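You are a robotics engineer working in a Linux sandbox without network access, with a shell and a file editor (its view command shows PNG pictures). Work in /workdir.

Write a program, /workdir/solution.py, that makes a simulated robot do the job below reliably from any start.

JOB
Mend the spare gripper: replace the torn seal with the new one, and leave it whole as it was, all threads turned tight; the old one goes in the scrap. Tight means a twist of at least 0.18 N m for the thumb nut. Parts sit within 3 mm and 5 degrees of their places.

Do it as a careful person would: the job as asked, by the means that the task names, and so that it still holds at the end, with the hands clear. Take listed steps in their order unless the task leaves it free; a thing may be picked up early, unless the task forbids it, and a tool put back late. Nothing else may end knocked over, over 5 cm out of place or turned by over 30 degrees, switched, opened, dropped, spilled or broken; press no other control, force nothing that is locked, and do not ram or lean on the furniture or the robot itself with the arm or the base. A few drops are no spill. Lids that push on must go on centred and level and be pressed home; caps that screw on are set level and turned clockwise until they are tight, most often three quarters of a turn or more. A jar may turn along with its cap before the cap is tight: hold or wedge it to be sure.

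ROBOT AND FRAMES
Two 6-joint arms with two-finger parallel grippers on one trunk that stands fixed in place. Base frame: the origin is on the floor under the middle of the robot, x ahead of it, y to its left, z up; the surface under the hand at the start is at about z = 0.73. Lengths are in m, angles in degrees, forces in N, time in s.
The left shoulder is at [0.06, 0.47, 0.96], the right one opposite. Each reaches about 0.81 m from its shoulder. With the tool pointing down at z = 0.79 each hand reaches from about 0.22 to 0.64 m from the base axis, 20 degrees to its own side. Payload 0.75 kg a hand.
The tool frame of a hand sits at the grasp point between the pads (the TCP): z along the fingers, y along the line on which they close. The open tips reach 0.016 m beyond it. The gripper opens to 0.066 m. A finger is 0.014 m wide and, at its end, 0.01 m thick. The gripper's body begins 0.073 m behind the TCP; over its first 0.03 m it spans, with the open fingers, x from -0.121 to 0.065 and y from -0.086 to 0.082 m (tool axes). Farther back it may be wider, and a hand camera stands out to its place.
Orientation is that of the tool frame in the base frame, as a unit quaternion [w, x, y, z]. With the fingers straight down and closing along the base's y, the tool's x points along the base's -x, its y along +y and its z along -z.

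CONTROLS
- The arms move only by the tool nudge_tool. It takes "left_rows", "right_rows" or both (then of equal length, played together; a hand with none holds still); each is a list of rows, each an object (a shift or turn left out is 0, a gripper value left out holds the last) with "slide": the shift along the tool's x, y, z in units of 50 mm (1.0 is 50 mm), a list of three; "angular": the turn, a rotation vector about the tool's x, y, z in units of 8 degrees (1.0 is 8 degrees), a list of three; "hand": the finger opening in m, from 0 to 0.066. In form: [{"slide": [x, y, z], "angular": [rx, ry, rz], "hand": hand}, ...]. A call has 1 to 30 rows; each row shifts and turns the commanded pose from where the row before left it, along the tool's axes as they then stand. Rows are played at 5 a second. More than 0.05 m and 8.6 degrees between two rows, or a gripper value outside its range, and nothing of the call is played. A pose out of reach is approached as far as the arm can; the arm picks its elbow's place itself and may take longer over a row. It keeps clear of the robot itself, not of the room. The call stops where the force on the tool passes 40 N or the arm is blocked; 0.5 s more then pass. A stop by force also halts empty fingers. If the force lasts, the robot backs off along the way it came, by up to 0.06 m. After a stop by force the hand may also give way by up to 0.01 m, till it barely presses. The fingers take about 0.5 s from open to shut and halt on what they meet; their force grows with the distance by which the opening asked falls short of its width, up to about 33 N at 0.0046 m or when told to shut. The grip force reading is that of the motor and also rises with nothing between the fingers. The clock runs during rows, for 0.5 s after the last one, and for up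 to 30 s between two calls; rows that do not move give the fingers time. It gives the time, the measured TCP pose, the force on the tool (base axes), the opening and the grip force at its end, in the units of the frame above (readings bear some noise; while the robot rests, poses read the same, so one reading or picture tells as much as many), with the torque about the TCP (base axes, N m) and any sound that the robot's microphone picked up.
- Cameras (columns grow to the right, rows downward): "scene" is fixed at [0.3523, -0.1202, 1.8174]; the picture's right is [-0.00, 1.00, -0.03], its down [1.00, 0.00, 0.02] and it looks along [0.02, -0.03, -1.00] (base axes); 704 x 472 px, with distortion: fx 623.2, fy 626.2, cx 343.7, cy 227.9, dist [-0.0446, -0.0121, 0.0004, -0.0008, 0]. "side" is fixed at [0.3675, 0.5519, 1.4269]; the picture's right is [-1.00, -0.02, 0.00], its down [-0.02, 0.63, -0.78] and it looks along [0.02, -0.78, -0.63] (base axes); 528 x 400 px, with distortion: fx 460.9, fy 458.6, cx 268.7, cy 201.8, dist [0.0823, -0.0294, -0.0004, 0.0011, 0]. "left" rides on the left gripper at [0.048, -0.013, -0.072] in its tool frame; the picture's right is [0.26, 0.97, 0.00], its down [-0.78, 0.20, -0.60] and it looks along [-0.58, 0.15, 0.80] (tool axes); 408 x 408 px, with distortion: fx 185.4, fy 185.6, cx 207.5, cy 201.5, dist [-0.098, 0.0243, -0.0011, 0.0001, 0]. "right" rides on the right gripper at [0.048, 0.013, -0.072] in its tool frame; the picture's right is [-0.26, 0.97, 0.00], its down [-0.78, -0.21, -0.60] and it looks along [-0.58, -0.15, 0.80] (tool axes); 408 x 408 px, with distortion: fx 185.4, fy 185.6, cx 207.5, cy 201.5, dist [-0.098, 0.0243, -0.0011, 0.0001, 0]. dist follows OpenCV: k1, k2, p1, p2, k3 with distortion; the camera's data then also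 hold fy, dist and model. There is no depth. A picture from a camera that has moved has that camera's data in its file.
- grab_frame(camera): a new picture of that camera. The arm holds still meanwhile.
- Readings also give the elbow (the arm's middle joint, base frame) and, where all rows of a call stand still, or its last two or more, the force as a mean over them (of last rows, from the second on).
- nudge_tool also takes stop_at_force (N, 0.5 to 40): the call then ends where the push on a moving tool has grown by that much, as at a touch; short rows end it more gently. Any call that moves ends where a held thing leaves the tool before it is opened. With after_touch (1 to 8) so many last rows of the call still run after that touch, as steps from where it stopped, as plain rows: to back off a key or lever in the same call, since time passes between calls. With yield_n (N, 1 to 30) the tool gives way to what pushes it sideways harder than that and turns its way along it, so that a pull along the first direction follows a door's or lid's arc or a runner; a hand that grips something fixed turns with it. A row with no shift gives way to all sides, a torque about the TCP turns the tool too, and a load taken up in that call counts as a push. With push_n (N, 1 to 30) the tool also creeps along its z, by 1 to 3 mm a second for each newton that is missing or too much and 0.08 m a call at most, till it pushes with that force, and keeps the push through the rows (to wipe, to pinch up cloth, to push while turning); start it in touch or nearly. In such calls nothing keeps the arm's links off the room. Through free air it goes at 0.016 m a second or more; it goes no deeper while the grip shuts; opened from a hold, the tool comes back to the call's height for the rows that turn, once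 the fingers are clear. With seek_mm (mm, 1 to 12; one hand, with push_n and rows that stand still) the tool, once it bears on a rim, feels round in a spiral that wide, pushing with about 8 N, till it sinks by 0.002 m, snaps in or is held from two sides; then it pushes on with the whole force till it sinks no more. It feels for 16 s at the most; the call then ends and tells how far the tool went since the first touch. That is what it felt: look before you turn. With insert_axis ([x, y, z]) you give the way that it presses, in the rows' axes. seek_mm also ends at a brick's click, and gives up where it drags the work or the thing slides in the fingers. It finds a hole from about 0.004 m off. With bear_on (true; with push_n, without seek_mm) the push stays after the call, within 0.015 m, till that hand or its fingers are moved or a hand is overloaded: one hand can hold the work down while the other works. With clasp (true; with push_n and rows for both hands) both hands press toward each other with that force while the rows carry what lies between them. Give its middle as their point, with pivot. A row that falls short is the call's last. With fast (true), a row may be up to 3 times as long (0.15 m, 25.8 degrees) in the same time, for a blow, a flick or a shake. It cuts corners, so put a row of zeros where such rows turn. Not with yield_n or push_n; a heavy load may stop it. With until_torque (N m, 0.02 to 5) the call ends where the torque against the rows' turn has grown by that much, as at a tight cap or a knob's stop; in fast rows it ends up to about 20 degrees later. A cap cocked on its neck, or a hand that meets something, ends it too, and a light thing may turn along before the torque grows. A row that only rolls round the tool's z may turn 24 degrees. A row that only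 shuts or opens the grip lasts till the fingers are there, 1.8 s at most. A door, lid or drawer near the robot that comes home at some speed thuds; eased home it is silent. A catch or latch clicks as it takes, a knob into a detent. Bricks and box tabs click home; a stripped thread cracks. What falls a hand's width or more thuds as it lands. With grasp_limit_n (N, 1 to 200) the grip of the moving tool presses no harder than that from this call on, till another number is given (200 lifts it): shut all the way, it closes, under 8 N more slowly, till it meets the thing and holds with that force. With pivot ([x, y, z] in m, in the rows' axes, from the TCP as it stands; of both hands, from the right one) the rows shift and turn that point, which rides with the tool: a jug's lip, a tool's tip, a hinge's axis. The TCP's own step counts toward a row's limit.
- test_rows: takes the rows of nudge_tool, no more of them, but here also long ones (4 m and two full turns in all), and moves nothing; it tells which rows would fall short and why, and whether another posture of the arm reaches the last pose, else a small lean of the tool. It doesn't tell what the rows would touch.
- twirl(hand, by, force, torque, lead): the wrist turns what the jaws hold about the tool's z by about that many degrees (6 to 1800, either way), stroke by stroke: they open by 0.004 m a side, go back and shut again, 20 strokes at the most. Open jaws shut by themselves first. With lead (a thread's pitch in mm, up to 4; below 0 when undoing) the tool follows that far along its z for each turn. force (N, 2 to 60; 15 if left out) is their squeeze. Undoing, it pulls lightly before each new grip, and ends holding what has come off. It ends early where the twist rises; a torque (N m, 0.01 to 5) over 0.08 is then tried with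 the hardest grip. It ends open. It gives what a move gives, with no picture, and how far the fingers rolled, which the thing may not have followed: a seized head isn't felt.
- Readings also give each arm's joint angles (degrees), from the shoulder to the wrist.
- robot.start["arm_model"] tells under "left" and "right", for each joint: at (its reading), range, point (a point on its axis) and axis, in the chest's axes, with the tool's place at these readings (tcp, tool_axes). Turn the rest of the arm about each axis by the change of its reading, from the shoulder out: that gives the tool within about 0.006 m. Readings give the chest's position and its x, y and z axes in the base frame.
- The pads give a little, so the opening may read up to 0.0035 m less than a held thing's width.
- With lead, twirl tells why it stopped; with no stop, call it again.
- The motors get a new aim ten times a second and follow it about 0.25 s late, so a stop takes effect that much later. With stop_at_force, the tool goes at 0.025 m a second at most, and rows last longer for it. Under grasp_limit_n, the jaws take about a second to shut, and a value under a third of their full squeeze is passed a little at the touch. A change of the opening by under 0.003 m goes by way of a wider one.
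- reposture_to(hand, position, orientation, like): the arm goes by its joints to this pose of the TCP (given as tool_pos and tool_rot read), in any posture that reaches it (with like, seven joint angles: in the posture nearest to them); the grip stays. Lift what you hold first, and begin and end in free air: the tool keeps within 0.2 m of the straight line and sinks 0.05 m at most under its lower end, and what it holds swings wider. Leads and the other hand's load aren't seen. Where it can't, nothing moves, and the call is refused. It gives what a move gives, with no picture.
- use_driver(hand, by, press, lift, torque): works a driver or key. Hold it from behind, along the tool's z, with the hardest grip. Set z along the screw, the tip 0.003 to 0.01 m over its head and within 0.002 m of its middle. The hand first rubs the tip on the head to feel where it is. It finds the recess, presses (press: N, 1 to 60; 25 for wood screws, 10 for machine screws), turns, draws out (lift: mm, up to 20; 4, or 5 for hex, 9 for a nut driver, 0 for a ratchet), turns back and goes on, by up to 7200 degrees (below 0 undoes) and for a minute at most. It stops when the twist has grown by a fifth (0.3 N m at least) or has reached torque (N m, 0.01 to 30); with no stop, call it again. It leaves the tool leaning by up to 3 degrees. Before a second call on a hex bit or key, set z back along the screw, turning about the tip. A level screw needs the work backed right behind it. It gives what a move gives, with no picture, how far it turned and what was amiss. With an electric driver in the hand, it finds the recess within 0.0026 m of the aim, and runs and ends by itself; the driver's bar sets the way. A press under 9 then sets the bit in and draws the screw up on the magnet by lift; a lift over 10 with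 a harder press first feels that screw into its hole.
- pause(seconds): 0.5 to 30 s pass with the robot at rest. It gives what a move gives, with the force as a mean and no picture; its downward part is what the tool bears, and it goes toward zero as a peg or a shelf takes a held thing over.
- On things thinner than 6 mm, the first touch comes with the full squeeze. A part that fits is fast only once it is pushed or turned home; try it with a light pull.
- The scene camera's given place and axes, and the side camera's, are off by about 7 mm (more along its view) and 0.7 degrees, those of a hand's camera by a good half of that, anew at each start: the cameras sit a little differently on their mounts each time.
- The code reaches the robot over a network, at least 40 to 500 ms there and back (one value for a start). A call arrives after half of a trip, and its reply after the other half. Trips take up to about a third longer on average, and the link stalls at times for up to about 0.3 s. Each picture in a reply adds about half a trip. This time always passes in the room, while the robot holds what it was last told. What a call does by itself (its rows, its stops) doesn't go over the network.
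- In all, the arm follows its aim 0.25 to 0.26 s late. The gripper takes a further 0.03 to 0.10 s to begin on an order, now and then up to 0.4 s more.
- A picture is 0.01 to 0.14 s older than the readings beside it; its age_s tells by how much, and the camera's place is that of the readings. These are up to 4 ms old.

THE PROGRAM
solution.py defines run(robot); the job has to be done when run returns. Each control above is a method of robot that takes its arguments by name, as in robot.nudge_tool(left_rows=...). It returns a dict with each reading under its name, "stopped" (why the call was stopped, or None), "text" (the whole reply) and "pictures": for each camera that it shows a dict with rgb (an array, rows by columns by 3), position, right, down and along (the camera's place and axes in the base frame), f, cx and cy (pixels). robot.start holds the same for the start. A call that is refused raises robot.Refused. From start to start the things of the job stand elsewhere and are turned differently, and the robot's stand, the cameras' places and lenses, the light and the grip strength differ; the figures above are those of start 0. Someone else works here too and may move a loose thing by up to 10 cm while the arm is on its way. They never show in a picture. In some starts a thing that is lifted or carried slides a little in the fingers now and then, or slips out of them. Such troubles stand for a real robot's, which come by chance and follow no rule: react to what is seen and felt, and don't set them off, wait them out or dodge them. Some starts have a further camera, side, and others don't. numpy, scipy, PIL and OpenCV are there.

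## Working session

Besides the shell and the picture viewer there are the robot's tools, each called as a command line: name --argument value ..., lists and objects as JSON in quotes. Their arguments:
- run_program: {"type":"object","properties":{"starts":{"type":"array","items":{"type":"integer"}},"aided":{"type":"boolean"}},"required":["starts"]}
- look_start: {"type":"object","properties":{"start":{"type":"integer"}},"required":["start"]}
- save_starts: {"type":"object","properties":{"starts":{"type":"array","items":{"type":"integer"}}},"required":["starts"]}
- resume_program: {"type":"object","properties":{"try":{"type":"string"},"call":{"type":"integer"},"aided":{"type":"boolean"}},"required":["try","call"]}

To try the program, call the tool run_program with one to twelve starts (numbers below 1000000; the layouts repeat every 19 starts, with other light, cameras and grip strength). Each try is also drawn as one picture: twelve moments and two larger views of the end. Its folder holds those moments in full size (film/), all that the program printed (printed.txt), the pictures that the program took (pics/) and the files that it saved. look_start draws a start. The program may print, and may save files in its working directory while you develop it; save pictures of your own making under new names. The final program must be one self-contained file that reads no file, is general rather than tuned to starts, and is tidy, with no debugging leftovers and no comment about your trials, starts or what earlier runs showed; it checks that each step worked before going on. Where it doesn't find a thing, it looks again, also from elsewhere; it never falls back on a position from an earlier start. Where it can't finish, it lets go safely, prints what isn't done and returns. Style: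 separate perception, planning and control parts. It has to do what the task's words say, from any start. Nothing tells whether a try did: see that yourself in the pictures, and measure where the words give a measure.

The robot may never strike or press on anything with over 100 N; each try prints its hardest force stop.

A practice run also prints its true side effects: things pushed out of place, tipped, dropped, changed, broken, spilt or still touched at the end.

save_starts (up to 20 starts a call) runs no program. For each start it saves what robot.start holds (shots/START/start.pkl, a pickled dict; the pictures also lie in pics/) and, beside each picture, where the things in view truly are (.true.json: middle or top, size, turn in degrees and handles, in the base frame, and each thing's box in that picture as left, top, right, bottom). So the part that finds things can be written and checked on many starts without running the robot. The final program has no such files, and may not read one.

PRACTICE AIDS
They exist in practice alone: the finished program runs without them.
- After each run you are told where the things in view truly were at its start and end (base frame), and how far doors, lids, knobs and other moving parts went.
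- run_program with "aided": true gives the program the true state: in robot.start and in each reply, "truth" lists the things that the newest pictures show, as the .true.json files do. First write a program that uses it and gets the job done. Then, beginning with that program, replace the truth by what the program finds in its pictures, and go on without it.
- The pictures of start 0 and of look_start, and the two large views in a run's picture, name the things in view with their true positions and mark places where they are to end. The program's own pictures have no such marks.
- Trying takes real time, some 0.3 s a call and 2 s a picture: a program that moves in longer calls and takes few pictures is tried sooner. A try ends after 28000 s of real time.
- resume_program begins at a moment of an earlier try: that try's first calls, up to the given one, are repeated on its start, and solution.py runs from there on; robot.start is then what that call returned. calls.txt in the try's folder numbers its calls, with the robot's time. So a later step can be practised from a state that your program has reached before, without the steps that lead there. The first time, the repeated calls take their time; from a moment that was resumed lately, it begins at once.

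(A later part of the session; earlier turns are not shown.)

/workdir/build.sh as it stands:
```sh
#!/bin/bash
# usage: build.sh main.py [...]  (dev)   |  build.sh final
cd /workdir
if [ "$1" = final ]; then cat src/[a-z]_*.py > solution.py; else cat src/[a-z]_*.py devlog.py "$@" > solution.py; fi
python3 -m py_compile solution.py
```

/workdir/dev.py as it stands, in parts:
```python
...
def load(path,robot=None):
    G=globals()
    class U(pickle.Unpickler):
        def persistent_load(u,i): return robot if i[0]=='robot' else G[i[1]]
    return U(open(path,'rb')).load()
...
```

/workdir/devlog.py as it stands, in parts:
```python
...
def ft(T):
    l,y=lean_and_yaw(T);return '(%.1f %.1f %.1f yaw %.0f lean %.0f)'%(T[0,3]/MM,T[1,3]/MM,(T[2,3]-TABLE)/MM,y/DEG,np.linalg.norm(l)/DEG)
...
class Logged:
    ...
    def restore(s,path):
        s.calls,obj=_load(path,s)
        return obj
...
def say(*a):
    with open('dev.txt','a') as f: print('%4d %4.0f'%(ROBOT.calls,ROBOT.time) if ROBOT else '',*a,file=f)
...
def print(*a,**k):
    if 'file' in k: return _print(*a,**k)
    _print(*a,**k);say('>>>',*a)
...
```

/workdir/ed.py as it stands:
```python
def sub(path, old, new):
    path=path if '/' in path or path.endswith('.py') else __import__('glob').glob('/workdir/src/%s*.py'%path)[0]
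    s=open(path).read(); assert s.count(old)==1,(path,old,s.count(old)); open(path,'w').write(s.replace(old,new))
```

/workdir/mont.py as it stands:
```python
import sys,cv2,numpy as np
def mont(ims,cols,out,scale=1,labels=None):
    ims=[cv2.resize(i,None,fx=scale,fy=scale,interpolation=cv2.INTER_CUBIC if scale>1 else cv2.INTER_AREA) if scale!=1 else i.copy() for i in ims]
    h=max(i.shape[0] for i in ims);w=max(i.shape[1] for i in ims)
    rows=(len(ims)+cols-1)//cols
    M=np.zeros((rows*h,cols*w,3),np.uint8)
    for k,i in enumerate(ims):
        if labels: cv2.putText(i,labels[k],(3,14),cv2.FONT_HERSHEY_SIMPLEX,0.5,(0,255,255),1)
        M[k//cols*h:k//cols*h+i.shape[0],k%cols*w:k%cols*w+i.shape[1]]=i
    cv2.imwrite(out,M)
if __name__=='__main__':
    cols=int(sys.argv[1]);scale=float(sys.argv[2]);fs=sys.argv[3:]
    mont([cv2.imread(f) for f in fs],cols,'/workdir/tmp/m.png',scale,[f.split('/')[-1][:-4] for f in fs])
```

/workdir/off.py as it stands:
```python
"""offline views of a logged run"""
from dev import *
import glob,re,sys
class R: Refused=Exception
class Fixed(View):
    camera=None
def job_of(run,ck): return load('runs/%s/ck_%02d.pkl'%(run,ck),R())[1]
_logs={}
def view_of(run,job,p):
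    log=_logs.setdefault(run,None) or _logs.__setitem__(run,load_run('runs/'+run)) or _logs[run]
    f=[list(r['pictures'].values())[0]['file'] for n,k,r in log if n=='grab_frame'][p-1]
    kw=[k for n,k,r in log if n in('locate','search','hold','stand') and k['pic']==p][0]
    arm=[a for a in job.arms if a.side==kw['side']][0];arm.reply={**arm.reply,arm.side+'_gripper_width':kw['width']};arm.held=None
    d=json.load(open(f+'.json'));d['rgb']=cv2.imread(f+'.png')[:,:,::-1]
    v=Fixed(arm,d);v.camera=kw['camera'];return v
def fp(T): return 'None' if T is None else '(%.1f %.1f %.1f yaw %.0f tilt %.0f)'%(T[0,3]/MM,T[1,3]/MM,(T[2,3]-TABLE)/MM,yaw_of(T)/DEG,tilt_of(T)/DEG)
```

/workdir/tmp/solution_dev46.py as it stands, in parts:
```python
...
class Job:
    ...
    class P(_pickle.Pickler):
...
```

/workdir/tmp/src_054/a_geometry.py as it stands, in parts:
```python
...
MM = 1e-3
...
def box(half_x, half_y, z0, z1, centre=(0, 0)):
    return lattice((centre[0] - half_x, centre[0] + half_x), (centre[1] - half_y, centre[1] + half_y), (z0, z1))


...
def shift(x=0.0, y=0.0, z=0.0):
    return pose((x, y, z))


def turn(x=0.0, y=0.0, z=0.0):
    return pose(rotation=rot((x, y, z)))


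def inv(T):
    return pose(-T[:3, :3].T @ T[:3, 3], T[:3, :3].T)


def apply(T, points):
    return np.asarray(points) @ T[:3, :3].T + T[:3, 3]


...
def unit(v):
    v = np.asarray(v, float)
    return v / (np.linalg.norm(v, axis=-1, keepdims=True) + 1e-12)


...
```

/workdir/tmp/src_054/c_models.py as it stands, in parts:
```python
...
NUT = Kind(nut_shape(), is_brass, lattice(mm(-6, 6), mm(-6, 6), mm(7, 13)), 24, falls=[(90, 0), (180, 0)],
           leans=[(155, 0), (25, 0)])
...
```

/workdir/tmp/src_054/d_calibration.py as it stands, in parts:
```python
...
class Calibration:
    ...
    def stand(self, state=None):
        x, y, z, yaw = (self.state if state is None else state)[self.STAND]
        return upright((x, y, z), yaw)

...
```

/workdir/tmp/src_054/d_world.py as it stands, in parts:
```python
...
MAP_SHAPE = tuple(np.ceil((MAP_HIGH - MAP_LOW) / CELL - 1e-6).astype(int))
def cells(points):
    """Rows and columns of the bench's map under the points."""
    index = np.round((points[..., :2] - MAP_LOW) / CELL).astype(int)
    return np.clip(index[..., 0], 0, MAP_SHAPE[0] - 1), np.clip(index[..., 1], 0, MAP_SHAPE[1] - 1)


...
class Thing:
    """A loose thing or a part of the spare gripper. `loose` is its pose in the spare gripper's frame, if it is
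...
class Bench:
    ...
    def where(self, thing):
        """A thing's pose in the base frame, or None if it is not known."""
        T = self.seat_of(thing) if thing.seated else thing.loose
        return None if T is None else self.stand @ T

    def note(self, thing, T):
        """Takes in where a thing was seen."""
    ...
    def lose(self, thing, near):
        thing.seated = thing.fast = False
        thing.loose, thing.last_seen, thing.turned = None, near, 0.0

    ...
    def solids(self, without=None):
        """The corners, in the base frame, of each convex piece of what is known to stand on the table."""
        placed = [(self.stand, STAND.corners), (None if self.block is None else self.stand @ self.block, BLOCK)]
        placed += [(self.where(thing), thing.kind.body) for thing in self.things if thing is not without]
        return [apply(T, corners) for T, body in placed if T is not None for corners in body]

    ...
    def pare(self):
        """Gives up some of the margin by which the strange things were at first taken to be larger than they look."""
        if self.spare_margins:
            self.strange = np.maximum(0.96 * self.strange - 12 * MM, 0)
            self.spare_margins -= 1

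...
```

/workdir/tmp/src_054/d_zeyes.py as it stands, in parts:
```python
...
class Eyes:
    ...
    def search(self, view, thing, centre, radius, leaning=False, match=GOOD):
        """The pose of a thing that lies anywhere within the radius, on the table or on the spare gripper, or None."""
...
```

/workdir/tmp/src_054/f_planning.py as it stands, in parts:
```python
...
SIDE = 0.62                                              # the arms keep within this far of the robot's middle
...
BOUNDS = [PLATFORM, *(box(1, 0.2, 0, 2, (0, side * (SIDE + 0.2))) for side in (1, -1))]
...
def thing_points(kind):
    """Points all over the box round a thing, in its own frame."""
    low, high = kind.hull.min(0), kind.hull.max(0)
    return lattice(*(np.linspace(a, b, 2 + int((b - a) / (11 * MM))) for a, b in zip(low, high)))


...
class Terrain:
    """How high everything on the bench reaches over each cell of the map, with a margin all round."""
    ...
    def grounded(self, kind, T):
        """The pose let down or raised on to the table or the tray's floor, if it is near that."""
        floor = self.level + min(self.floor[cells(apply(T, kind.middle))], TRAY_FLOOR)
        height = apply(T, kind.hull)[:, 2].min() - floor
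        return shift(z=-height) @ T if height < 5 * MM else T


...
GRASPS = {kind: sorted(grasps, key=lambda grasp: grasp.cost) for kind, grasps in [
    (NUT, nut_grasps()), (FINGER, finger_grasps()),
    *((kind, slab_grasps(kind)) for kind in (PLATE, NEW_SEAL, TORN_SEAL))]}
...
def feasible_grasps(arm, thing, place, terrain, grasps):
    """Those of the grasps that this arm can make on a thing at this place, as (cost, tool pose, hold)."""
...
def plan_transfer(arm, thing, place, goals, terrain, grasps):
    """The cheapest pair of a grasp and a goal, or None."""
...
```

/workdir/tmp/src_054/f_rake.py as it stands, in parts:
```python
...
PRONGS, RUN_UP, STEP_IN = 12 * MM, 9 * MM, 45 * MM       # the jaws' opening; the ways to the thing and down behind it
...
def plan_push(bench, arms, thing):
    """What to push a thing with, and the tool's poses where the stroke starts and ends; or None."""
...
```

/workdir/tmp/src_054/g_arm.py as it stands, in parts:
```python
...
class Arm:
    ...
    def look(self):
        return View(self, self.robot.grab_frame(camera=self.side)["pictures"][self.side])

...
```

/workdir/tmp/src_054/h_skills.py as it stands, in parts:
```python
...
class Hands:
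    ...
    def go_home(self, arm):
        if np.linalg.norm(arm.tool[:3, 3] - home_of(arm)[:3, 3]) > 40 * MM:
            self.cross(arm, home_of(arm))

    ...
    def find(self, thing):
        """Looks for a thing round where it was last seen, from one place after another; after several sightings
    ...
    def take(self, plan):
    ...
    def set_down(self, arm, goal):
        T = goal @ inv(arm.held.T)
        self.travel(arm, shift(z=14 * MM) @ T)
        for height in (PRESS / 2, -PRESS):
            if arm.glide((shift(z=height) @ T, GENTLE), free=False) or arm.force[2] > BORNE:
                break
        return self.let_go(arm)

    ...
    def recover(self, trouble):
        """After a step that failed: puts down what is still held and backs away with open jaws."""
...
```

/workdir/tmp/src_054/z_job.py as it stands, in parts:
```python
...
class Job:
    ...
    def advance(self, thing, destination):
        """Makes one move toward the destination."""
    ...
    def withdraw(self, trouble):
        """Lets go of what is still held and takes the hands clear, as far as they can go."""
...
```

View /workdir/tmp/m73.png

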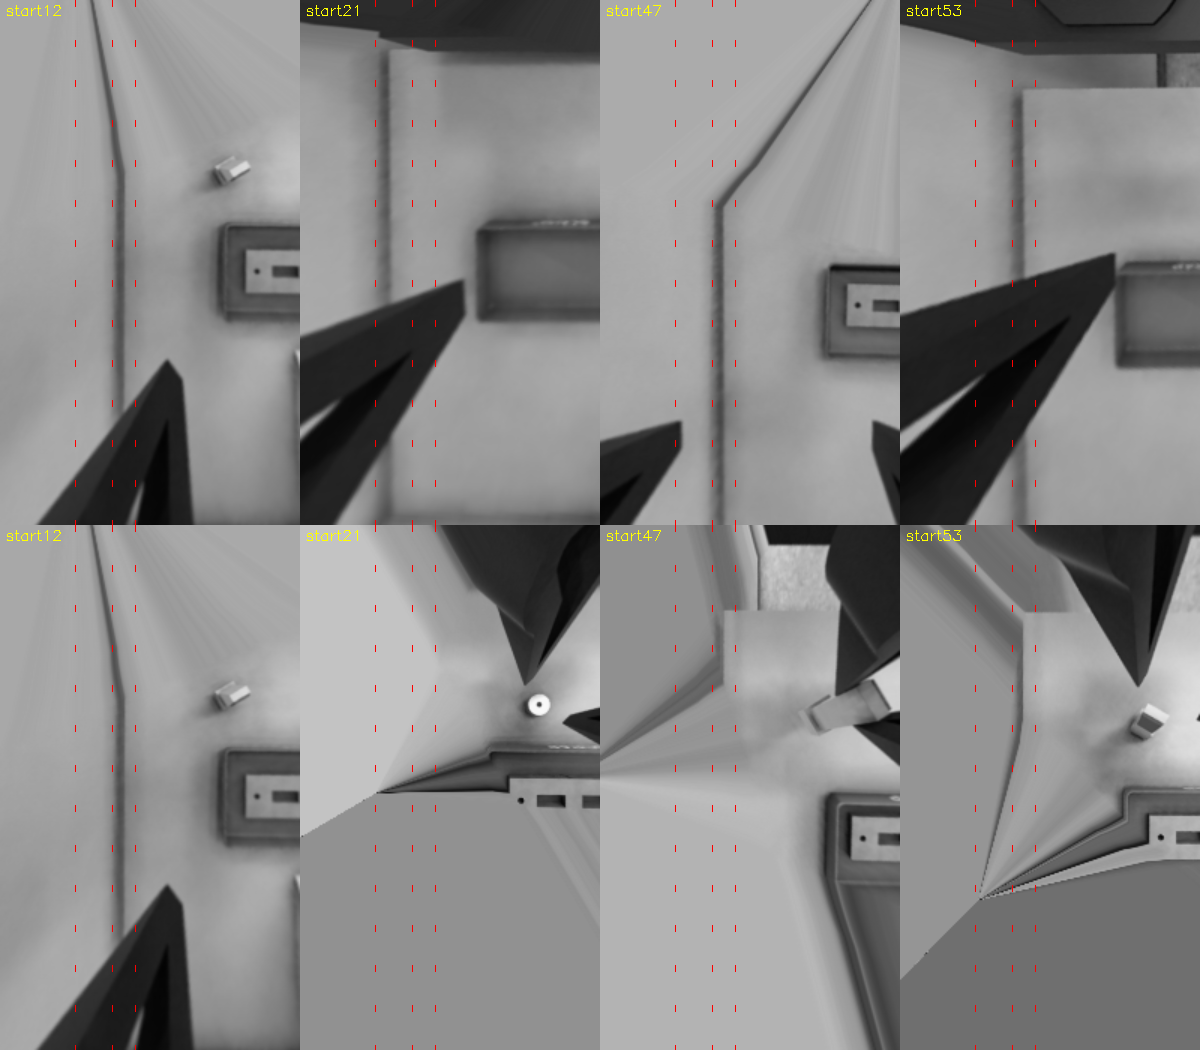

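```bash
cd /workdir && nproc && cat dev.py | head -40 && cat > t74.py <<'E'
from dev import *
import time,glob
from multiprocessing import Pool
class R: pass
def layouts():
    seen={}
    for r in sorted(glob.glob('/workdir/runs/0[45]*_start*/ck_06.pkl'),reverse=True):
        r=r.split('/')[-2]
        if r<'046' or 'MONKEY' in open('/workdir/runs/%s/dev.txt'%r).read().split('CHECKPOINT 06')[0]: continue
        seen.setdefault(int(r.split('start')[1])%19,r)
    return seen
def trial(job,th,rng,n):
    b=job.bench;T0=b.where(th);ter=Terrain(b,th);bad=[];done=0
    for _ in range(300):
        if done>=n: break
        a=rng.uniform(0,6.3);T=shift(*rng.uniform(.05,.1)*np.array([np.cos(a),np.sin(a)]))@T0@turn(z=rng.uniform(-.5,.5))
        if ter.empty[cells(apply(T,thing_points(th.kind)))].min()<.015: continue
        done+=1
        if not any(any(feasible_grasps(a,th,T,ter,GRASPS[th.kind])) for a in job.arms): bad.append(np.round(T[:2,3]*1e3).astype(int).tolist())
    return done,bad
def case(args):
    l,run=args;Thing.found_again=False
    job=load('/workdir/runs/%s/ck_06.pkl'%run,R())[1];b=job.bench;rng=np.random.default_rng(l);out=[];tot=[0,0]
    b.pare();b.pare()
    for th in (b.plate,*b.nuts,*b.fingers):
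        if th.loose is None: continue
        th.tried=[]
        n,bad=trial(job,th,rng,20);tot[0]+=n;tot[1]+=len(bad)
        out.append('%s(%d %d) %d/%d %s'%(th.name.split()[-1],*b.where(th)[:2,3]*1e3,len(bad),n,bad[:2] or ''))
        b.lose(th,np.zeros(3))
    return 'L%d stand(%d %d) '%(l,*b.stand[:2,3]*1e3)+' | '.join(out),tot
if __name__=='__main__':
    tot=np.zeros(2)
    with Pool(2) as P:
        for s,t in P.imap(case,sorted(layouts().items())): print(s,flush=True);tot+=t
    print(tot)
E
OMP_NUM_THREADS=1 timeout 560 python3 t74.py
```

```text
2
import glob,pickle,json,sys,os
for _f in sorted(glob.glob(os.environ.get('SRC','/workdir/src')+'/[a-z]_*.py')):
    exec(compile(open(_f).read(),_f,'exec'))
from mont import mont
np.set_printoptions(precision=2,suppress=True,linewidth=170)
def load_pic(path):
    d=json.load(open(path+'.json')); d['rgb']=cv2.imread(path+'.png')[:,:,::-1]
    return Picture(d)
def overlay(pic,items,scale=4,box=None,pad=15,size=None,gamma=1.0):
    outs=[Outline(pic,s,T,b) for s,T,b in items]
    px=np.concatenate([o.pixel for o in outs])
    if box is None:
        if len(px)==0: box=(0,0,pic.width,pic.height)
        else:
            lo=np.maximum(px.min(0)-pad,0).astype(int);hi=np.minimum(px.max(0)+pad,[pic.width,pic.height]).astype(int)
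            box=(lo[0],lo[1],hi[0],hi[1])
    if size: scale=size/max(box[2]-box[0],box[3]-box[1])
    im=cv2.resize(pic.rgb[box[1]:box[3],box[0]:box[2],::-1],None,fx=scale,fy=scale,interpolation=cv2.INTER_CUBIC)
    im=(255*(im/255.)**gamma).astype(np.uint8)
    cols=[(0,255,0),(255,0,255),(255,255,0),(0,128,255)]
    for k,o in enumerate(outs):
        for p in o.pixel:
            q=((p-box[:2]+.5)*scale-.5)*16
            cv2.circle(im,(int(q[0]),int(q[1])),16,cols[k%4],-1,cv2.LINE_AA,4)
    return im
def fmt(t): return '[%s | %s]'%(' '.join('%6.1f'%(x/MM) for x in t[:3]),' '.join('%5.1f'%(x/DEG) for x in t[3:]))
def qpose(p,q): return pose(p,Rotation.from_quat([q[1],q[2],q[3],q[0]]).as_matrix())
def bundle(build,par,free,groups,rounds=4,sig=0.7,prior_sd=2.0,verbose=True):
    """build(par,key)->Shape; groups: dict(T,prior,cov,views=[(pic,key,blockers)])"""
    p0=dict(par)
    for it in range(rounds):
        n=len(free);H=np.eye(n)/prior_sd**2;g=np.array([(p0[k]-par[k])/prior_sd**2 for k in free]);back=[];ss=0;sw=0
        cache={}
        for G in groups:
            A=np.zeros((6+n,6+n));b=np.zeros(6+n)
            for pic,key,bl in G['views']:
                if key not in cache:
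                    s=build(par,key);ds=[]
                    for k in free:
                        e=1e-4
L1 stand(414 -130) plate(330 -319) 2/20 [[276, -325], [279, -354]] | nut(290 -209) 0/20  | nut(289 -129) 2/20 [[247, -84], [328, -173]] | finger(369 -479) 0/20  | finger(521 -231) 0/20 
L3 stand(364 -176) plate(309 -367) 11/20 [[252, -361], [270, -441]] | nut(341 -490) 0/20  | nut(489 -100) 1/20 [[457, -143]] | finger(471 -270) 0/20  | finger(597 -503) 1/20 [[663, -536]]
L4 stand(412 -129) plate(330 -319) 3/20 [[383, -365], [277, -322]] | nut(289 -209) 2/20 [[246, -131], [325, -171]] | nut(288 -130) 2/20 [[256, -92], [246, -98]] | finger(380 -497) 1/20 [[377, -574]] | finger(523 -231) 0/20 
L5 stand(414 -124) plate(353 -318) 0/3  | nut(292 -209) 3/20 [[268, -117], [300, -114]] | nut(291 -424) 0/20  | finger(383 -477) 0/20  | finger(543 -231) 0/20 
L6 stand(418 -124) plate(350 -309) 0/10  | nut(292 -201) 5/20 [[327, -162], [324, -119]] | nut(290 -419) 0/20  | finger(384 -478) 0/20  | finger(533 -230) 0/20 
L7 stand(355 -132) plate(300 -311) 14/20 [[266, -275], [258, -342]] | nut(329 -438) 0/20  | nut(570 -375) 0/20  | finger(481 -230) 0/20  | finger(491 -148) 0/20 
L8 stand(411 -130) plate(541 -340) 0/20  | nut(549 -480) 0/20  | nut(494 -518) 0/20  | finger(420 -447) 0/20  | finger(299 -420) 0/20 
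L9 stand(411 -129) plate(359 -320) 4/18 [[269, -291], [271, -306]] | nut(496 -224) 10/20 [[503, -148], [519, -162]] | nut(301 -418) 0/20  | finger(381 -499) 0/20  | finger(289 -171) 1/20 [[267, -76]]
L10 stand(361 -129) plate(308 -320) 8/20 [[256, -362], [255, -395]] | nut(572 -418) 0/20  | nut(571 -487) 0/20  | finger(491 -208) 0/20  | finger(331 -500) 1/20 [[300, -573]]
L11 stand(371 -126) plate(310 -319) 12/20 [[262, -367], [269, -259]] | nut(580 -377) 0/20  | nut(581 -450) 0/20  | finger(494 -229) 0/20  | finger(331 -480) 0/20 
L12 stand(359 -131) plate(311 -310) 19/20 [[255, -352], [256, -318]] | nut(561 -499) 10/20 [[628, -503], [653, -521]] | nut(353 -419) 0/20  | finger(493 -215) 0/20  | finger(310 -482) 2/20 [[232, -540], [229, -458]]
L13 stand(410 -132) plate(350 -319) 0/3  | nut(290 -229) 9/20 [[323, -148], [297, -150]] | nut(310 -430) 1/20 [[259, -515]] | finger(372 -498) 1/20 [[310, -575]] | finger(522 -240) 0/20 
L14 stand(414 -130) plate(361 -318) 0/4  | nut(383 -439) 0/20  | nut(311 -428) 0/20  | finger(541 -248) 0/20  | finger(294 -200) 0/20 
L15 stand(414 -129) plate(360 -320) 0/4  | nut(523 -238) 9/20 [[532, -170], [540, -148]] | nut(281 -409) 0/20  | finger(371 -478) 0/20  | finger(293 -208) 0/20 
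L16 stand(414 -123) plate(350 -310) 0/7  | nut(291 -210) 4/20 [[276, -132], [320, -157]] | nut(291 -418) 0/20  | finger(543 -228) 0/20  | finger(378 -482) 0/20 
L17 stand(408 -129) plate(520 -348) 0/6  | nut(522 -208) 3/20 [[511, -131], [507, -137]] | nut(302 -379) 1/20 [[246, -320]] | finger(397 -457) 0/20  | finger(511 -509) 0/20 
[1495.  142.]
```

```bash
cd /workdir && python3 - <<'E'
import glob,re
for f in sorted(glob.glob('runs/0[2-5]*_start*/dev.txt')):
    L=open(f).read().split('\n');lastdrop=-99
    for i,l in enumerate(L):
        if 'MONKEY' in l or 'slipped' in l or 'TRAY' in l: lastdrop=1e9
        if 'is not where it was' in l and lastdrop<0:
            e=[x for x in L[max(0,i-4):i] if 'expected' in x]
            prev=[x for x in L[max(0,i-6):i] if 'let go' in x]
            s=[x for x in L[i:i+25] if 'search' in x and 'tray' not in x and ') (' in x]
            if e and s and not prev:
                a=[float(x) for x in re.search(r'expected \((\S+) (\S+) (\S+) yaw (\S+)',e[-1]).groups()]
                m=re.search(r'\) \((\S+) (\S+) (\S+) yaw (\S+) tilt (\d+)',s[0])
                if not m: continue
                c=[float(x) for x in m.groups()]
                print(f.split('/')[1],'L%d'%(int(f.split('/')[1].split('start')[1])%19),l.split('the ')[1][:10],a,c,'d=%.0f'%((a[0]-c[0])**2+(a[1]-c[1])**2)**.5)
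E
```

```text
021_start0 L0 thumb nut  [492.6, -239.4, -4.8, 0.0] [443.8, -251.1, -0.9, 0.0, 0.0] d=50
021_start0 L0 thumb nut  [445.1, -251.8, -6.5, 0.0] [445.0, -251.4, -6.6, 0.0, 0.0] d=0
021_start0 L0 thumb nut  [445.0, -251.4, -6.6, 0.0] [445.2, -251.8, -7.3, 0.0, 0.0] d=0
021_start0 L0 thumb nut  [445.2, -251.8, -7.3, 0.0] [445.1, -251.7, -7.4, 0.0, 0.0] d=0
021_start0 L0 thumb nut  [445.1, -251.7, -7.4, 0.0] [445.3, -251.8, -6.7, 0.0, 0.0] d=0
021_start0 L0 thumb nut  [445.3, -251.8, -6.7, 0.0] [444.7, -251.9, -6.2, 0.0, 0.0] d=1
021_start0 L0 thumb nut  [444.7, -251.9, -6.2, 0.0] [445.3, -251.7, -6.8, 0.0, 0.0] d=1
021_start0 L0 thumb nut  [445.3, -251.7, -6.8, 0.0] [445.2, -251.8, -7.0, 0.0, 0.0] d=0
021_start0 L0 thumb nut  [445.2, -251.8, -7.0, 0.0] [445.2, -251.8, -7.2, 0.0, 0.0] d=0
021_start0 L0 thumb nut  [445.2, -251.8, -7.2, 0.0] [445.2, -251.5, -7.4, 0.0, 0.0] d=0
021_start10 L10 thumb nut  [337.7, -439.6, -0.4, -0.0] [341.8, -439.6, -8.6, 0.0, 0.0] d=4
022_start4 L4 thumb nut  [342.0, -259.0, 3.0, -0.0] [293.3, -213.0, 19.3, 0.0, 0.0] d=67
022_start9 L9 cover plat [642.9, -379.8, -0.1, 0.0] [660.0, -378.0, -0.4, 2.0, 0.0] d=17
023_start36 L17 thumb nut  [593.7, -477.0, -2.9, 0.0] [669.5, -417.0, -2.9, 0.0, 0.0] d=97
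039_start118 L4 thumb nut  [292.4, -417.6, -0.2, 0.0] [244.6, -377.9, -0.2, 0.0, 0.0] d=62
041_start107 L12 cover plat [302.4, -317.3, 0.1, -0.0] [237.5, -262.5, -1.5, -4.0, 0.0] d=85
041_start107 L12 cover plat [517.8, -364.2, 1.1, -10.0] [525.0, -619.1, 29.1, -75.0, 54.0] d=255
041_start120 L6 thumb nut  [281.1, -269.6, -1.0, -0.0] [266.3, -350.0, -1.0, 0.0, 0.0] d=82
043_start107 L12 cover plat [302.4, -317.3, 0.1, -0.0] [238.4, -261.9, -2.0, -2.0, 0.0] d=85
044_start107 L12 cover plat [302.4, -317.3, 0.1, -0.0] [238.6, -262.2, -1.7, -2.0, 0.0] d=84
047_start139 L6 cover plat [350.9, -309.5, 0.0, -15.0] [386.3, -348.3, -0.9, -15.0, 0.0] d=53
047_start147 L14 thumb nut  [310.4, -427.9, 0.2, -0.0] [300.6, -527.6, 0.2, 0.0, 0.0] d=100
050_start1 L1 thumb nut  [465.1, -424.4, 13.8, -156.0] [461.2, -422.9, 13.8, 174.0, 90.0] d=4
050_start2 L2 thumb nut  [502.2, -422.0, 22.6, 7.0] [497.5, -430.8, 15.1, 128.0, 90.0] d=10
050_start4 L4 thumb nut  [523.4, -347.7, 22.0, 170.0] [531.0, -354.9, 14.5, -151.0, 90.0] d=10
051_start2 L2 thumb nut  [487.6, -429.2, 15.3, -44.0] [480.1, -438.8, 3.2, 0.0, 0.0] d=12
051_start5 L5 thumb nut  [461.6, -433.8, 12.6, 154.0] [462.9, -432.9, 12.6, 170.0, 90.0] d=2
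052_start3 L3 thumb nut  [472.5, -457.3, 19.2, -0.0] [473.0, -456.9, 19.2, 0.0, 180.0] d=1
052_start6 L6 thumb nut  [496.4, -487.7, 14.6, -105.0] [496.6, -487.9, 14.6, -105.0, 90.0] d=0
052_start6 L6 thumb nut  [496.6, -487.9, 14.6, -105.0] [496.4, -487.9, 14.6, -105.0, 90.0] d=0
052_start6 L6 thumb nut  [481.0, -482.3, 14.6, 73.0] [494.7, -494.1, 18.4, 0.0, 180.0] d=18
```

```bash
cd /workdir && cat > t75.py <<'E'
from t74 import *
def chain(job,th,T):
    b=job.bench;b.note(th,T);th.tried=[];out=[]
    for n in range(4):
        ter=Terrain(b,th)
        if any(any(feasible_grasps(a,th,b.where(th),ter,GRASPS[th.kind])) for a in job.arms): return out+['ok']
        p=plan_push(b,job.arms,th)
        if not p: return out+['NONE']
        pu,s,e=p;d=e[:3,3]-s[:3,3];d-=unit(d)*RUN_UP
        out.append('rake' if pu.rake else type(pu).__name__);b.note(th,shift(*d)@b.where(th))
    return out+['LOOP']
def case2(args):
    l,run=args;Thing.found_again=False
    job=load('/workdir/runs/%s/ck_06.pkl'%run,R())[1];b=job.bench;rng=np.random.default_rng(l);out=[]
    b.pare();b.pare()
    for th in (b.plate,*b.nuts,*b.fingers):
        if th.loose is None: continue
        th.tried=[];T0=b.where(th)
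        n,bad=trial(job,th,rng,20)
        for p in bad[:4]:
            T=T0.copy();T[:2,3]=np.array(p)/1e3
            out.append('L%d %s %d/%d %s %s'%(l,th.name.split()[-1],len(bad),n,p,' '.join(chain(job,th,T))))
        b.lose(th,np.zeros(3))
    return '\n'.join(out)
if __name__=='__main__':
    with Pool(2) as P:
        for s in P.imap(case2,sorted(layouts().items())):
            if s: print(s,flush=True)
E
OMP_NUM_THREADS=1 timeout 570 python3 t75.py > tmp/t75.txt; grep -c "ok$" tmp/t75.txt; grep -v "ok$" tmp/t75.txt; awk '{print $2,$6,$7,$8,$9}' tmp/t75.txt | sort | uniq -c
```

```text
73
L10 finger 1/20 [300, -573] Pusher NONE
L12 finger 2/20 [232, -540] NONE
      1 finger NONE   
      1 finger Pusher NONE  
      4 finger ok   
      1 finger rake ok  
     12 nut Pusher ok  
     13 nut ok   
     14 nut rake ok  
     20 plate Claw ok  
      9 plate ok   
```

```bash
cd /workdir && grep "^L12" tmp/t75.txt; cat > t76.py <<'E'
from off import *
job=job_of('054_start12',8);b=job.bench;th=b.nuts[0];Thing.found_again=False
b.pare();b.pare()
for side in (.62,.63,.635,.64):
    BOUNDS[1:]=[box(1, 0.2, 0, 2, (0, s * (side + 0.2))) for s in (1, -1)]
    rows=[]
    for y in np.arange(-.47,-.61,-.02):
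        row=''
        for x in np.arange(.50,.71,.02):
            T=shift(x,y,b.level);b.note(th,T);ter=Terrain(b,th)
            ok=any(feasible_grasps(job.arms[0],th,T,ter,GRASPS[NUT]))
            row+='#' if ok else ('p' if side==.62 and plan_push(b,job.arms[:1],th) else '.')
        rows.append('%.2f %s'%(y,row))
    print(side);print('\n'.join(rows),flush=True)
E
OMP_NUM_THREADS=1 timeout 570 python3 t76.py
```

```text
L12 plate 19/20 [255, -352] Claw ok
L12 plate 19/20 [256, -318] Claw ok
L12 plate 19/20 [264, -331] Claw ok
L12 plate 19/20 [253, -342] Claw ok
L12 nut 10/20 [628, -503] ok
L12 nut 10/20 [653, -521] rake ok
L12 nut 10/20 [655, -505] rake ok
L12 nut 10/20 [661, -491] rake ok
L12 finger 2/20 [232, -540] NONE
L12 finger 2/20 [229, -458] ok
0.62
-0.47 .p#####ppp.
-0.49 .p######pp.
-0.51 ######pppp.
-0.53 #######ppp.
-0.55 #######pp..
-0.57 #####ppp...
-0.59 ppp#ppp....
-0.61 ...........
0.63
-0.47 ..#####....
-0.49 ..######...
-0.51 ########...
-0.53 ###########
-0.55 #######....
-0.57 #######....
-0.59 ##.#.......
-0.61 ...........
0.635
-0.47 ..#####....
-0.49 ..#######..
-0.51 ########...
-0.53 ###########
-0.55 ########...
-0.57 #########..
-0.59 ####..##...
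-0.61 ...........
0.64
-0.47 ..#####.#..
-0.49 ..#######..
-0.51 ########...
-0.53 ###########
-0.55 ###########
-0.57 #########..
-0.59 ########...
-0.61 .#.#.#.....
```

```bash
cd /workdir && for f in $(grep -l " push \(right\|left\)" runs/0[45]*_start*/dev.txt); do echo "$f: $(grep -o ' push \(right\|left\) [A-Za-z]*' $f | awk '{print $3}' | tr '\n' ' ') => $(grep -c 'not done' $f)"; done; grep -nE "plate|push|plan|>>>|  ! " runs/044_start107/dev.txt | sed -n '1,60p' | cut -c1-200
```

```text
runs/041_start107/dev.txt: jaws jaws jaws rake jaws rake rake  => 5
runs/042_start137/dev.txt: rake  => 0
runs/044_start107/dev.txt: Claw  => 0
runs/045_start107/dev.txt: Claw Claw Claw  => 0
runs/050_start0/dev.txt: Claw Claw Claw Claw Claw Claw Claw Claw Claw Claw Claw Claw Claw Claw Claw Claw Claw Claw Claw Claw Claw Claw Claw Claw Claw Claw Claw Claw Claw  => 0
runs/050_start1/dev.txt: Claw Claw Claw Claw Claw Claw Pusher  => 0
runs/050_start2/dev.txt: Claw Claw Claw Claw Claw Claw Claw Claw Claw Claw Claw Claw Claw  => 0
runs/050_start4/dev.txt: Claw Claw Claw Claw Claw Claw Claw Claw Claw Claw Claw Claw Claw  => 0
runs/050_start5/dev.txt: Claw Claw Claw Claw Claw Claw Claw Claw Claw Claw Claw Claw  => 0
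runs/050_start8/dev.txt: Claw Claw Claw Claw Claw Claw Claw Claw Claw Claw Claw Claw Claw Claw  => 0
runs/052_start6/dev.txt: Pusher Pusher  => 0
runs/053_start12/dev.txt: Claw Claw Claw Claw Claw Claw Claw Claw Claw  => 5
runs/053_start7/dev.txt: rake rake  => 0
runs/054_start12/dev.txt: rake rake  => 2
runs/054_start21/dev.txt: Pusher  => 0
runs/054_start31/dev.txt: Claw Claw  => 0
runs/054_start35/dev.txt: Claw  => 0
runs/054_start47/dev.txt: Pusher Pusher Pusher Pusher rake rake rake Pusher Pusher  => 2
runs/054_start53/dev.txt: rake  => 0
2: 208    0 BRING cover plate seat
3: 208    0  plan right final cost 0.13 from (302.4 -317.3 -1.1 yaw -0 tilt 0) tool (302.4 -317.3 16.4 yaw -90 lean 0) to (358.3 -132.0 120.9 yaw -0 tilt 0) tool (358.3 -132.0 138.4 yaw -90 lean 0) 0.
6: 210  496   locate p1 cover plate None m0.12/n330 expected (302.4 -317.3 0.1 yaw -0 tilt 0) true-bel [-57.37  56.31  -0.61] tilt 0
7: 210  496 >>> trying again: the cover plate is not where it was
9: 212  500   search p2 cover plate (False,) (238.6 -262.2 -1.7 yaw -2 tilt 0) m0.99/n331 m0.45/n340 m0.67/n220 true-bel [6.35 1.21 1.19] tilt 0 0.6s
10: 212  500  plan NONE 0.0s
11: 212  500  push right Claw (238.6 -262.2 -1.7 yaw -2 tilt 0) (239.9 -289.6 23.2 yaw -90 lean 32) (331.1 -380.9 23.2 yaw -90 lean 32) 0.5s
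13: 214  507   locate p3 cover plate (239.2 -263.3 0.5 yaw -2 tilt 0) m1.00/n189 [0.6 -1.1 2.2 | 0.0 0.0 -0.5] true-bel [ 5.82  2.34 -1.02] tilt 0
16: 220  526   search p4 cover plate (True,) (321.4 -345.7 -1.4 yaw 9 tilt 3) m0.99/n340 m0.99/n340 m0.99/n340 true-bel [ 7.36 -0.32  0.91] tilt 0 5.3s
17: 220  526  plan right final cost 0.15 from (321.4 -345.7 0.8 yaw 9 tilt 3) tool (322.2 -345.7 18.4 yaw 99 lean 3) to (358.3 -132.0 120.9 yaw -0 tilt 0) tool (358.3 -132.0 138.6 yaw 90 lean 0) 0.0s
20: 222  537   locate p5 cover plate (321.8 -347.9 0.9 yaw 8 tilt 0) m1.00/n334 [-0.0 -2.3 2.3 | -0.5 -2.6 -0.3] true-bel [ 7.16  1.95 -1.41] tilt 0
36: 243  583   locate p7 cover plate (358.3 -132.0 121.4 yaw -0 tilt 0) m0.94/n335 [0.1 -0.0 0.1 | 0.0 0.0 -0.1] true-bel [6.71 2.04 0.09] tilt 0
```

```bash
cd /workdir && grep -n "BOUNDS\|spare_margins\|SIDE" src/*.py && python3 - <<'E'
from ed import sub
sub('d_world','self.strange, self.spare_margins = np.zeros(MAP_SHAPE, np.float32), 2','self.strange, self.pared = np.zeros(MAP_SHAPE, np.float32), 0')
sub('d_world','''        """Gives up some of the margin by which the strange things were at first taken to be larger than they look."""
        if self.spare_margins:
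            self.strange = np.maximum(0.96 * self.strange - 12 * MM, 0)
            self.spare_margins -= 1''','''        """Gives up some of the margin that was at first kept from the strange things and from the table's sides."""
        if self.pared < 2:
            self.strange = np.maximum(0.96 * self.strange - 12 * MM, 0)
            self.pared += 1''')
sub('f_planning','''SIDE = 0.62                                              # the arms keep within this far of the robot's middle
PLATFORM = box(0.2, 0.8, 0, 0.885, (-0.007, 0))
BOUNDS = [PLATFORM, *(box(1, 0.2, 0, 2, (0, side * (SIDE + 0.2))) for side in (1, -1))]
''','''SIDE, LEEWAY = 0.62, 7 * MM                              # how far the arms go to the sides; more with each pared margin
PLATFORM = box(0.2, 0.8, 0, 0.885, (-0.007, 0))
''')
sub('f_planning','''        for corners in sorted([*BOUNDS, *bench.solids(without)], key''','''        walls = [box(1, 0.2, 0, 2, (0, side * (SIDE + bench.pared * LEEWAY + 0.2))) for side in (1, -1)]
        for corners in sorted([PLATFORM, *walls, *bench.solids(without)], key''')
E
echo "Bench.pared=0" >> devlog.py; echo "Bench.pared=0" >> dev.py; awk 'length>120' src/*.py; ./build.sh && OMP_NUM_THREADS=1 timeout 500 python3 t75.py > tmp/t75b.txt; grep -c "ok$" tmp/t75b.txt; grep -v "ok$" tmp/t75b.txt
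```

```text
src/d_world.py:62:        self.strange, self.spare_margins = np.zeros(MAP_SHAPE, np.float32), 2
src/d_world.py:177:        if self.spare_margins:
src/d_world.py:179:            self.spare_margins -= 1
src/f_planning.py:7:SIDE = 0.62                                              # the arms keep within this far of the robot's middle
src/f_planning.py:9:BOUNDS = [PLATFORM, *(box(1, 0.2, 0, 2, (0, side * (SIDE + 0.2))) for side in (1, -1))]
src/f_planning.py:51:        for corners in sorted([*BOUNDS, *bench.solids(without)], key=lambda corners: corners[:, 2].max()):
src/f_planning.py:401:    limit = SIDE - 8 * MM
src/f_planning.py:438:        return np.maximum(targets, (PLATFORM[:, 0].max() + 0.03, -SIDE, 0))
69
L12 finger 1/20 [232, -540] Pusher NONE
```

run_program --starts '[164]' --aided true

```text
start 164: the program ran to its end; ended at 976 s after 420 calls; force stops 0; side effects: none; picture: runs/056_start164/film.png
truly, at the start (base frame, m): seal middle [0.354, 0.119, 0.749], turned -78.0 degrees; cover plate middle [0.364, -0.13, 0.856], turned -90.0 degrees; thumb nut middle [0.364, -0.067, 0.869], turned -90.0 degrees; gripper finger middle [0.364, -0.107, 0.901], turned -90.0 degrees; thumb nut middle [0.364, -0.193, 0.869], turned -90.0 degrees; gripper finger middle [0.364, -0.153, 0.901], turned 90.0 degrees; torn seal middle [0.364, -0.13, 0.847], turned -90.0 degrees; scrap top [0.454, -0.4, 0.733], turned -90.0 degrees; seal block middle [0.354, 0.119, 0.737], turned -78.0 degrees; scrap tray middle [0.454, -0.4, 0.745], turned -90.0 degrees; leaflet middle [0.645, -0.199, 0.863], turned -87.0 degrees
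truly, at the end (base frame, m): seal middle [0.364, -0.13, 0.847], turned -91.0 degrees; cover plate middle [0.364, -0.129, 0.856], turned -90.0 degrees; thumb nut middle [0.364, -0.067, 0.869], turned -81.0 degrees; gripper finger middle [0.364, -0.107, 0.901], turned -89.0 degrees; thumb nut middle [0.364, -0.193, 0.869], turned -120.0 degrees; gripper finger middle [0.364, -0.153, 0.901], turned 90.0 degrees; torn seal middle [0.459, -0.4, 0.739], turned -91.0 degrees; scrap top [0.461, -0.399, 0.733], turned -90.0 degrees; scrap tray middle [0.461, -0.399, 0.745], turned -90.0 degrees; seal block middle [0.355, 0.119, 0.737], turned -78.0 degrees; leaflet middle [0.645, -0.199, 0.863], turned -87.0 degrees
trying again: the thumb nut lies otherwise than planned
```

```bash
cd /workdir && grep -nE "BRING|>>>|plan|push|  ! " runs/056_start164/dev.txt | cut -c1-200 | sed -n 1,50p; grep -n -B8 -A22 "otherwise than" runs/056_start164/dev.txt | cut -c1-200
```

```text
14:  16   40 BRING finger table
15:  16   40  plan right  cost 0.32 from (361.8 -107.1 130.4 yaw -1 tilt 0) tool (361.8 -110.1 183.4 yaw 89 lean 0) to (490.0 -218.5 -1.6 yaw 0 tilt 0) tool (490.0 -221.5 51.4 yaw 90 lean 0) 0.3s
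20:  23   59   ! None pop
27:  29   73 BRING finger table
28:  29   73  plan right  cost 0.49 from (361.5 -155.9 129.9 yaw 179 tilt 0) tool (361.5 -152.9 182.9 yaw -91 lean 0) to (328.7 -510.7 -2.1 yaw 120 tilt 0) tool (331.3 -509.2 50.9 yaw -150 lean 0) 0.3
33:  37   95   ! None pop
39:  42  104 BRING thumb nut table
40:  42  104  plan right  cost 0.58 from (362.4 -68.4 129.3 yaw -1 tilt 0) tool (362.4 -68.4 149.8 yaw -46 lean 0) to (290.0 -440.0 -1.7 yaw 0 tilt 0) tool (290.0 -440.0 18.8 yaw -90 lean 0) 3.4s
70:  92  221 BRING thumb nut table
71:  92  221  plan right  cost 0.58 from (361.6 -193.9 129.7 yaw -1 tilt 0) tool (361.6 -193.9 150.2 yaw -106 lean 0) to (580.0 -500.0 -1.3 yaw -60 tilt 0) tool (580.0 -500.0 19.2 yaw -150 lean 0) 4.5
103: 144  343 BRING cover plate table
104: 144  343  plan right  cost 0.53 from (362.1 -130.9 120.9 yaw -0 tilt 0) tool (362.1 -130.9 133.4 yaw -90 lean 0) to (310.0 -320.0 2.4 yaw -15 tilt 0) tool (310.0 -320.0 14.9 yaw -105 lean 0) 0.3s
114: 156  370 BRING torn seal tray
115: 156  370  plan right final cost 0.02 from (362.1 -130.8 111.3 yaw -0 tilt 0) tool (362.1 -130.8 123.8 yaw -90 lean 0) to (455.8 -399.6 6.3 yaw -1 tilt 0) tool (455.8 -399.6 18.8 yaw -91 lean 0) 0
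129: 170  398 BRING new seal seat
130: 170  398  plan left  cost 0.63 from (355.2 120.5 13.8 yaw 13 tilt 0) tool (353.0 130.3 26.3 yaw -77 lean 0) to (300.0 10.0 3.3 yaw 90 tilt 0) tool (290.0 10.0 15.8 yaw -0 lean 0) 0.8s
141: 185  432  plan right final cost 0.20 from (301.1 8.0 -0.2 yaw 90 tilt 0) tool (297.8 8.0 18.4 yaw -0 lean 10) to (361.9 -130.8 111.8 yaw -0 tilt 0) tool (362.0 -127.5 130.4 yaw -90 lean 10) 0.0s
159: 206  476 BRING cover plate seat
160: 206  476  plan right final cost 0.12 from (304.2 -319.1 -1.2 yaw -16 tilt 0) tool (304.2 -319.1 16.3 yaw -106 lean 0) to (361.1 -131.6 120.8 yaw -1 tilt 0) tool (361.1 -131.6 138.3 yaw -91 lean 0
178: 227  518 BRING thumb nut seat
179: 227  518  plan right final cost 0.11 from (289.4 -443.7 -1.2 yaw -0 tilt 0) tool (289.4 -443.7 19.3 yaw -90 lean 0) to (361.8 -68.6 136.0 yaw 44 tilt 0) tool (361.8 -68.6 156.5 yaw -46 lean 0) 0.
195: 244  554  plan right final cost 0.01 from (361.8 -68.6 136.1 yaw -1 tilt 0) tool (361.8 -68.6 156.6 yaw -91 lean 0) to (361.8 -68.6 136.1 yaw -1 tilt 0) tool (361.8 -68.6 156.6 yaw -91 lean 0) 0.
225: 293  695   ! stopped in row 6 (right hand): the torque grew by the amount asked; the commanded pose is now the measured one None
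236: 305  707   ! stopped in row 3 (right hand): the torque grew by the amount asked; the commanded pose is now the measured one None
242: 310  712 BRING thumb nut seat
243: 310  712  plan right final cost 0.02 from (577.8 -500.9 -1.3 yaw -0 tilt 0) tool (577.8 -500.9 19.2 yaw 105 lean 0) to (360.5 -194.5 135.9 yaw -121 tilt 0) tool (360.5 -194.5 156.4 yaw 149 lean 0
246: 312  718 >>> trying again: the thumb nut lies otherwise than planned
247: 314  722  plan right final cost 0.09 from (580.8 -496.9 -1.3 yaw -0 tilt 0) tool (580.8 -496.9 19.2 yaw -150 lean 0) to (360.5 -194.5 135.9 yaw -16 tilt 0) tool (360.5 -194.5 156.4 yaw -106 lean 
261: 329  757  plan right final cost 0.01 from (360.3 -194.4 136.2 yaw -1 tilt 0) tool (360.3 -194.4 156.7 yaw -91 lean 0) to (360.3 -194.4 136.2 yaw -1 tilt 0) tool (360.3 -194.4 156.7 yaw -91 lean 0
288: 373  891   ! stopped in row 3 (right hand): the torque grew by the amount asked; the commanded pose is now the measured one None
298: 385  903   ! stopped in row 3 (right hand): the torque grew by the amount asked; the commanded pose is now the measured one None
303: 389  908 BRING finger seat
304: 389  908  plan right final cost 0.05 from (491.6 -216.7 -1.1 yaw 1 tilt 0) tool (491.6 -219.7 51.9 yaw 91 lean 0) to (361.4 -107.1 130.9 yaw -1 tilt 0) tool (361.4 -110.1 183.9 yaw 89 lean 0) 0.0
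313: 399  930   ! None snap
319: 402  935 BRING finger seat
320: 402  935  plan right final cost 0.09 from (329.2 -509.0 -0.9 yaw 120 tilt 0) tool (331.8 -507.5 52.1 yaw -150 lean 0) to (360.9 -155.7 131.1 yaw 179 tilt 0) tool (360.9 -152.7 184.1 yaw -91 lean 
330: 416  967   ! None snap
238- 306  708   roll 3 q5 -152 twist 0.163 (362.0 -69.6 152.8 yaw -153 lean 1) F [-2.7 -4.2 -0.9] w 23.9
239- 307  708   roll 3 q5 -151 twist 0.349 (362.0 -69.6 152.8 yaw -154 lean 1) F [2.  0.6 4.5] w 23.6
240- 310  712   stand p33 right True m0.82/n441 innov [-0.6 -0.8 -1.2 | -0.2 -0.3 0.2] 0.1s
241- 310  712 CHECKPOINT 09
242- 310  712 BRING thumb nut seat
243- 310  712  plan right final cost 0.02 from (577.8 -500.9 -1.3 yaw -0 tilt 0) tool (577.8 -500.9 19.2 yaw 105 lean 0) to (360.5 -194.5 135.9 yaw -121 tilt 0) tool (360.5 -194.5 156.4 yaw 149 lean 0
244- 311  718   went right (592.3 -493.4 63.5 yaw 107 lean 0) miss [14.44  7.49  2.81] F [-1.6  0.8 -0.3]
245- 312  718   locate p34 thumb nut (580.8 -496.9 -1.3 yaw 0 tilt 0) m0.80/n51 m0.51/n72 [3.0 4.0 0.0 | 0.0 0.0 0.2] true-bel [ 2.17 -3.05  1.32] tilt 0
246: 312  718 >>> trying again: the thumb nut lies otherwise than planned
247- 314  722  plan right final cost 0.09 from (580.8 -496.9 -1.3 yaw -0 tilt 0) tool (580.8 -496.9 19.2 yaw -150 lean 0) to (360.5 -194.5 135.9 yaw -16 tilt 0) tool (360.5 -194.5 156.4 yaw -106 lean 
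248- 316  734   went right (583.9 -498.2 65.8 yaw -150 lean 0) miss [ 3.1  -1.29  5.13] F [ 1.4 -0.8 -0.2]
249- 317  734   search p35 scrap tray () (448.2 -398.0 -7.0 yaw -1 tilt 0) m0.98/n65 m0.93/n70 m0.68/n58 true-bel [12.79 -1.05  7.03] tilt 0 0.2s
250- 317  734   locate p35 thumb nut (579.0 -499.2 -1.3 yaw 0 tilt 0) m0.96/n53 m0.61/n73 [-1.8 -2.2 0.0 | 0.0 0.0 0.0] true-bel [ 3.98 -0.83  1.32] tilt 0
251- 321  741   settle False 2 miss [1.2 -0.2 2.4 | -0.2 -0.2 0.1]
252- 322  742   grip 0.0 tool (580.2 -499.4 21.7 yaw -150 lean 0) part  F [ 0.3  0.7 -0.1] w 24.9
253- 323  748   went right (359.2 -195.5 187.4 yaw -106 lean 0) miss [-0.8  -1.16  0.19] F [ 1.2  0.6 -0.2]
254- 324  748   hold p36 True m1.00/n46 [-0.1 1.5 4.3 | 0.0 0.0 0.0] true-bel [ 3.72  2.81 -0.7 ] tilt 1
255- 324  748   stand p36 right True m0.87/n321 innov [0.2 0.2 -0.1 | 0.1 -0.1 0.2] 0.1s
256- 326  753   sink 7.3 tool (360.3 -196.1 158.2 yaw -106 lean 0) part (360.4 -195.5 139.4 yaw -16 tilt 0) F [ 0.2 -0.2 -0.8] w 24.9
257- 326  753   let go (360.4 -195.5 139.4 yaw -16 tilt 0) F [ 0.2 -0.2 -0.8]
258- 327  754   grip 34.5 tool (360.1 -196.3 158.3 yaw -106 lean 0) part  F [ 0.9  0.  -0.3] w 34.8
259- 329  757   stand p37 right True m0.90/n375 innov [-0.1 -0.2 -0.4 | 0.0 -0.1 0.1] 0.1s
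260- 329  757   locate p37 thumb nut (360.5 -194.9 136.2 yaw 0 tilt 0) m0.96/n53 [0.1 -0.4 0.0 | 0.0 0.0 0.7] true-bel [3.54 1.87 0.84] tilt 0
261- 329  757  plan right final cost 0.01 from (360.3 -194.4 136.2 yaw -1 tilt 0) tool (360.3 -194.4 156.7 yaw -91 lean 0) to (360.3 -194.4 136.2 yaw -1 tilt 0) tool (360.3 -194.4 156.7 yaw -91 lean 0
262- 330  759   went right (360.6 -195.0 200.4 yaw -91 lean 0) miss [ 0.31 -0.54  2.23] F [-2.4 -2.8 -1.1]
263- 331  759   stand p38 right True m0.94/n340 innov [-0.1 0.3 -0.4 | -0.0 -0.0 0.1] 0.1s
264- 331  759   locate p38 thumb nut (360.3 -195.0 136.2 yaw 0 tilt 0) m0.94/n53 [0.1 -0.6 0.0 | 0.0 0.0 0.7] true-bel [3.67 2.04 0.75] tilt 0
265- 335  766   settle True 1 miss [-0.1 -0.0 -0.4 | -0.6 0.7 -0.1]
266- 337  771   grip 0.0 tool (361.5 -195.3 153.2 yaw -161 lean 1) part  F [-1.6 -1.9 -0.4] w 24.0
267- 338  778   roll 200 q5 44 twist 0.100 (359.6 -195.5 152.3 yaw 1 lean 1) F [-2.6 -3.5 -0.9] w 23.8
268- 339  781   roll 111 q5 155 twist -0.016 (360.7 -194.9 151.8 yaw -110 lean 1) F [3.2 0.6 0.4] w 23.8
```

```bash
cd /workdir && cat > x_side.py <<'E'
def main(robot):
    job=robot.restore('/workdir/runs/056_start164/ck_09.pkl')
    for arm in job.arms: arm.reply=robot.start
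    b,h=job.bench,job.hands;th=b.nuts[1];arm=job.arms[0];strange=b.strange.copy()
    for x,y in ((.66,-.57),(.56,-.59),(.28,-.59),(.69,-.53)):
        say('SPOT',x,y)
        try:
            b.strange=strange.copy();b.pared=0;b.pare();b.pare();th.tried=[]
            ter=Terrain(b,th);goals=[(0,shift(x,y,b.level)@a) for a in NUT.alike]
            plan=plan_transfer(arm,th,ter.grounded(NUT,b.where(th)),goals,ter,GRASPS[NUT])
            if not plan: say('>>> no plan');continue
            say(' goal tool',ft(plan.goal@inv(plan.hold.T)))
            h.take(plan);h.set_down(arm,plan.goal);h.go_home(arm)
            b.strange=strange.copy();b.pared=0;b.lose(th,np.array([x,y,b.level]))
            trouble=None
            for k in range(10):
                try:
                    if trouble: h.recover(trouble)
                    trouble=None
                    if b.where(th) is None: h.find(th)
                    if np.linalg.norm(b.where(th)[:2,3]-(x,y))>.04: say('>>> fetched',k);break
                    job.advance(th,'table')
                except Trouble as e: print('again',e);trouble=e
        except Trouble as e:
            print('setup',e);h.recover(e)
            if b.where(th) is None: h.find(th)
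    job.withdraw(None)
E
./build.sh x_side.py
```

```text
(no output)
```

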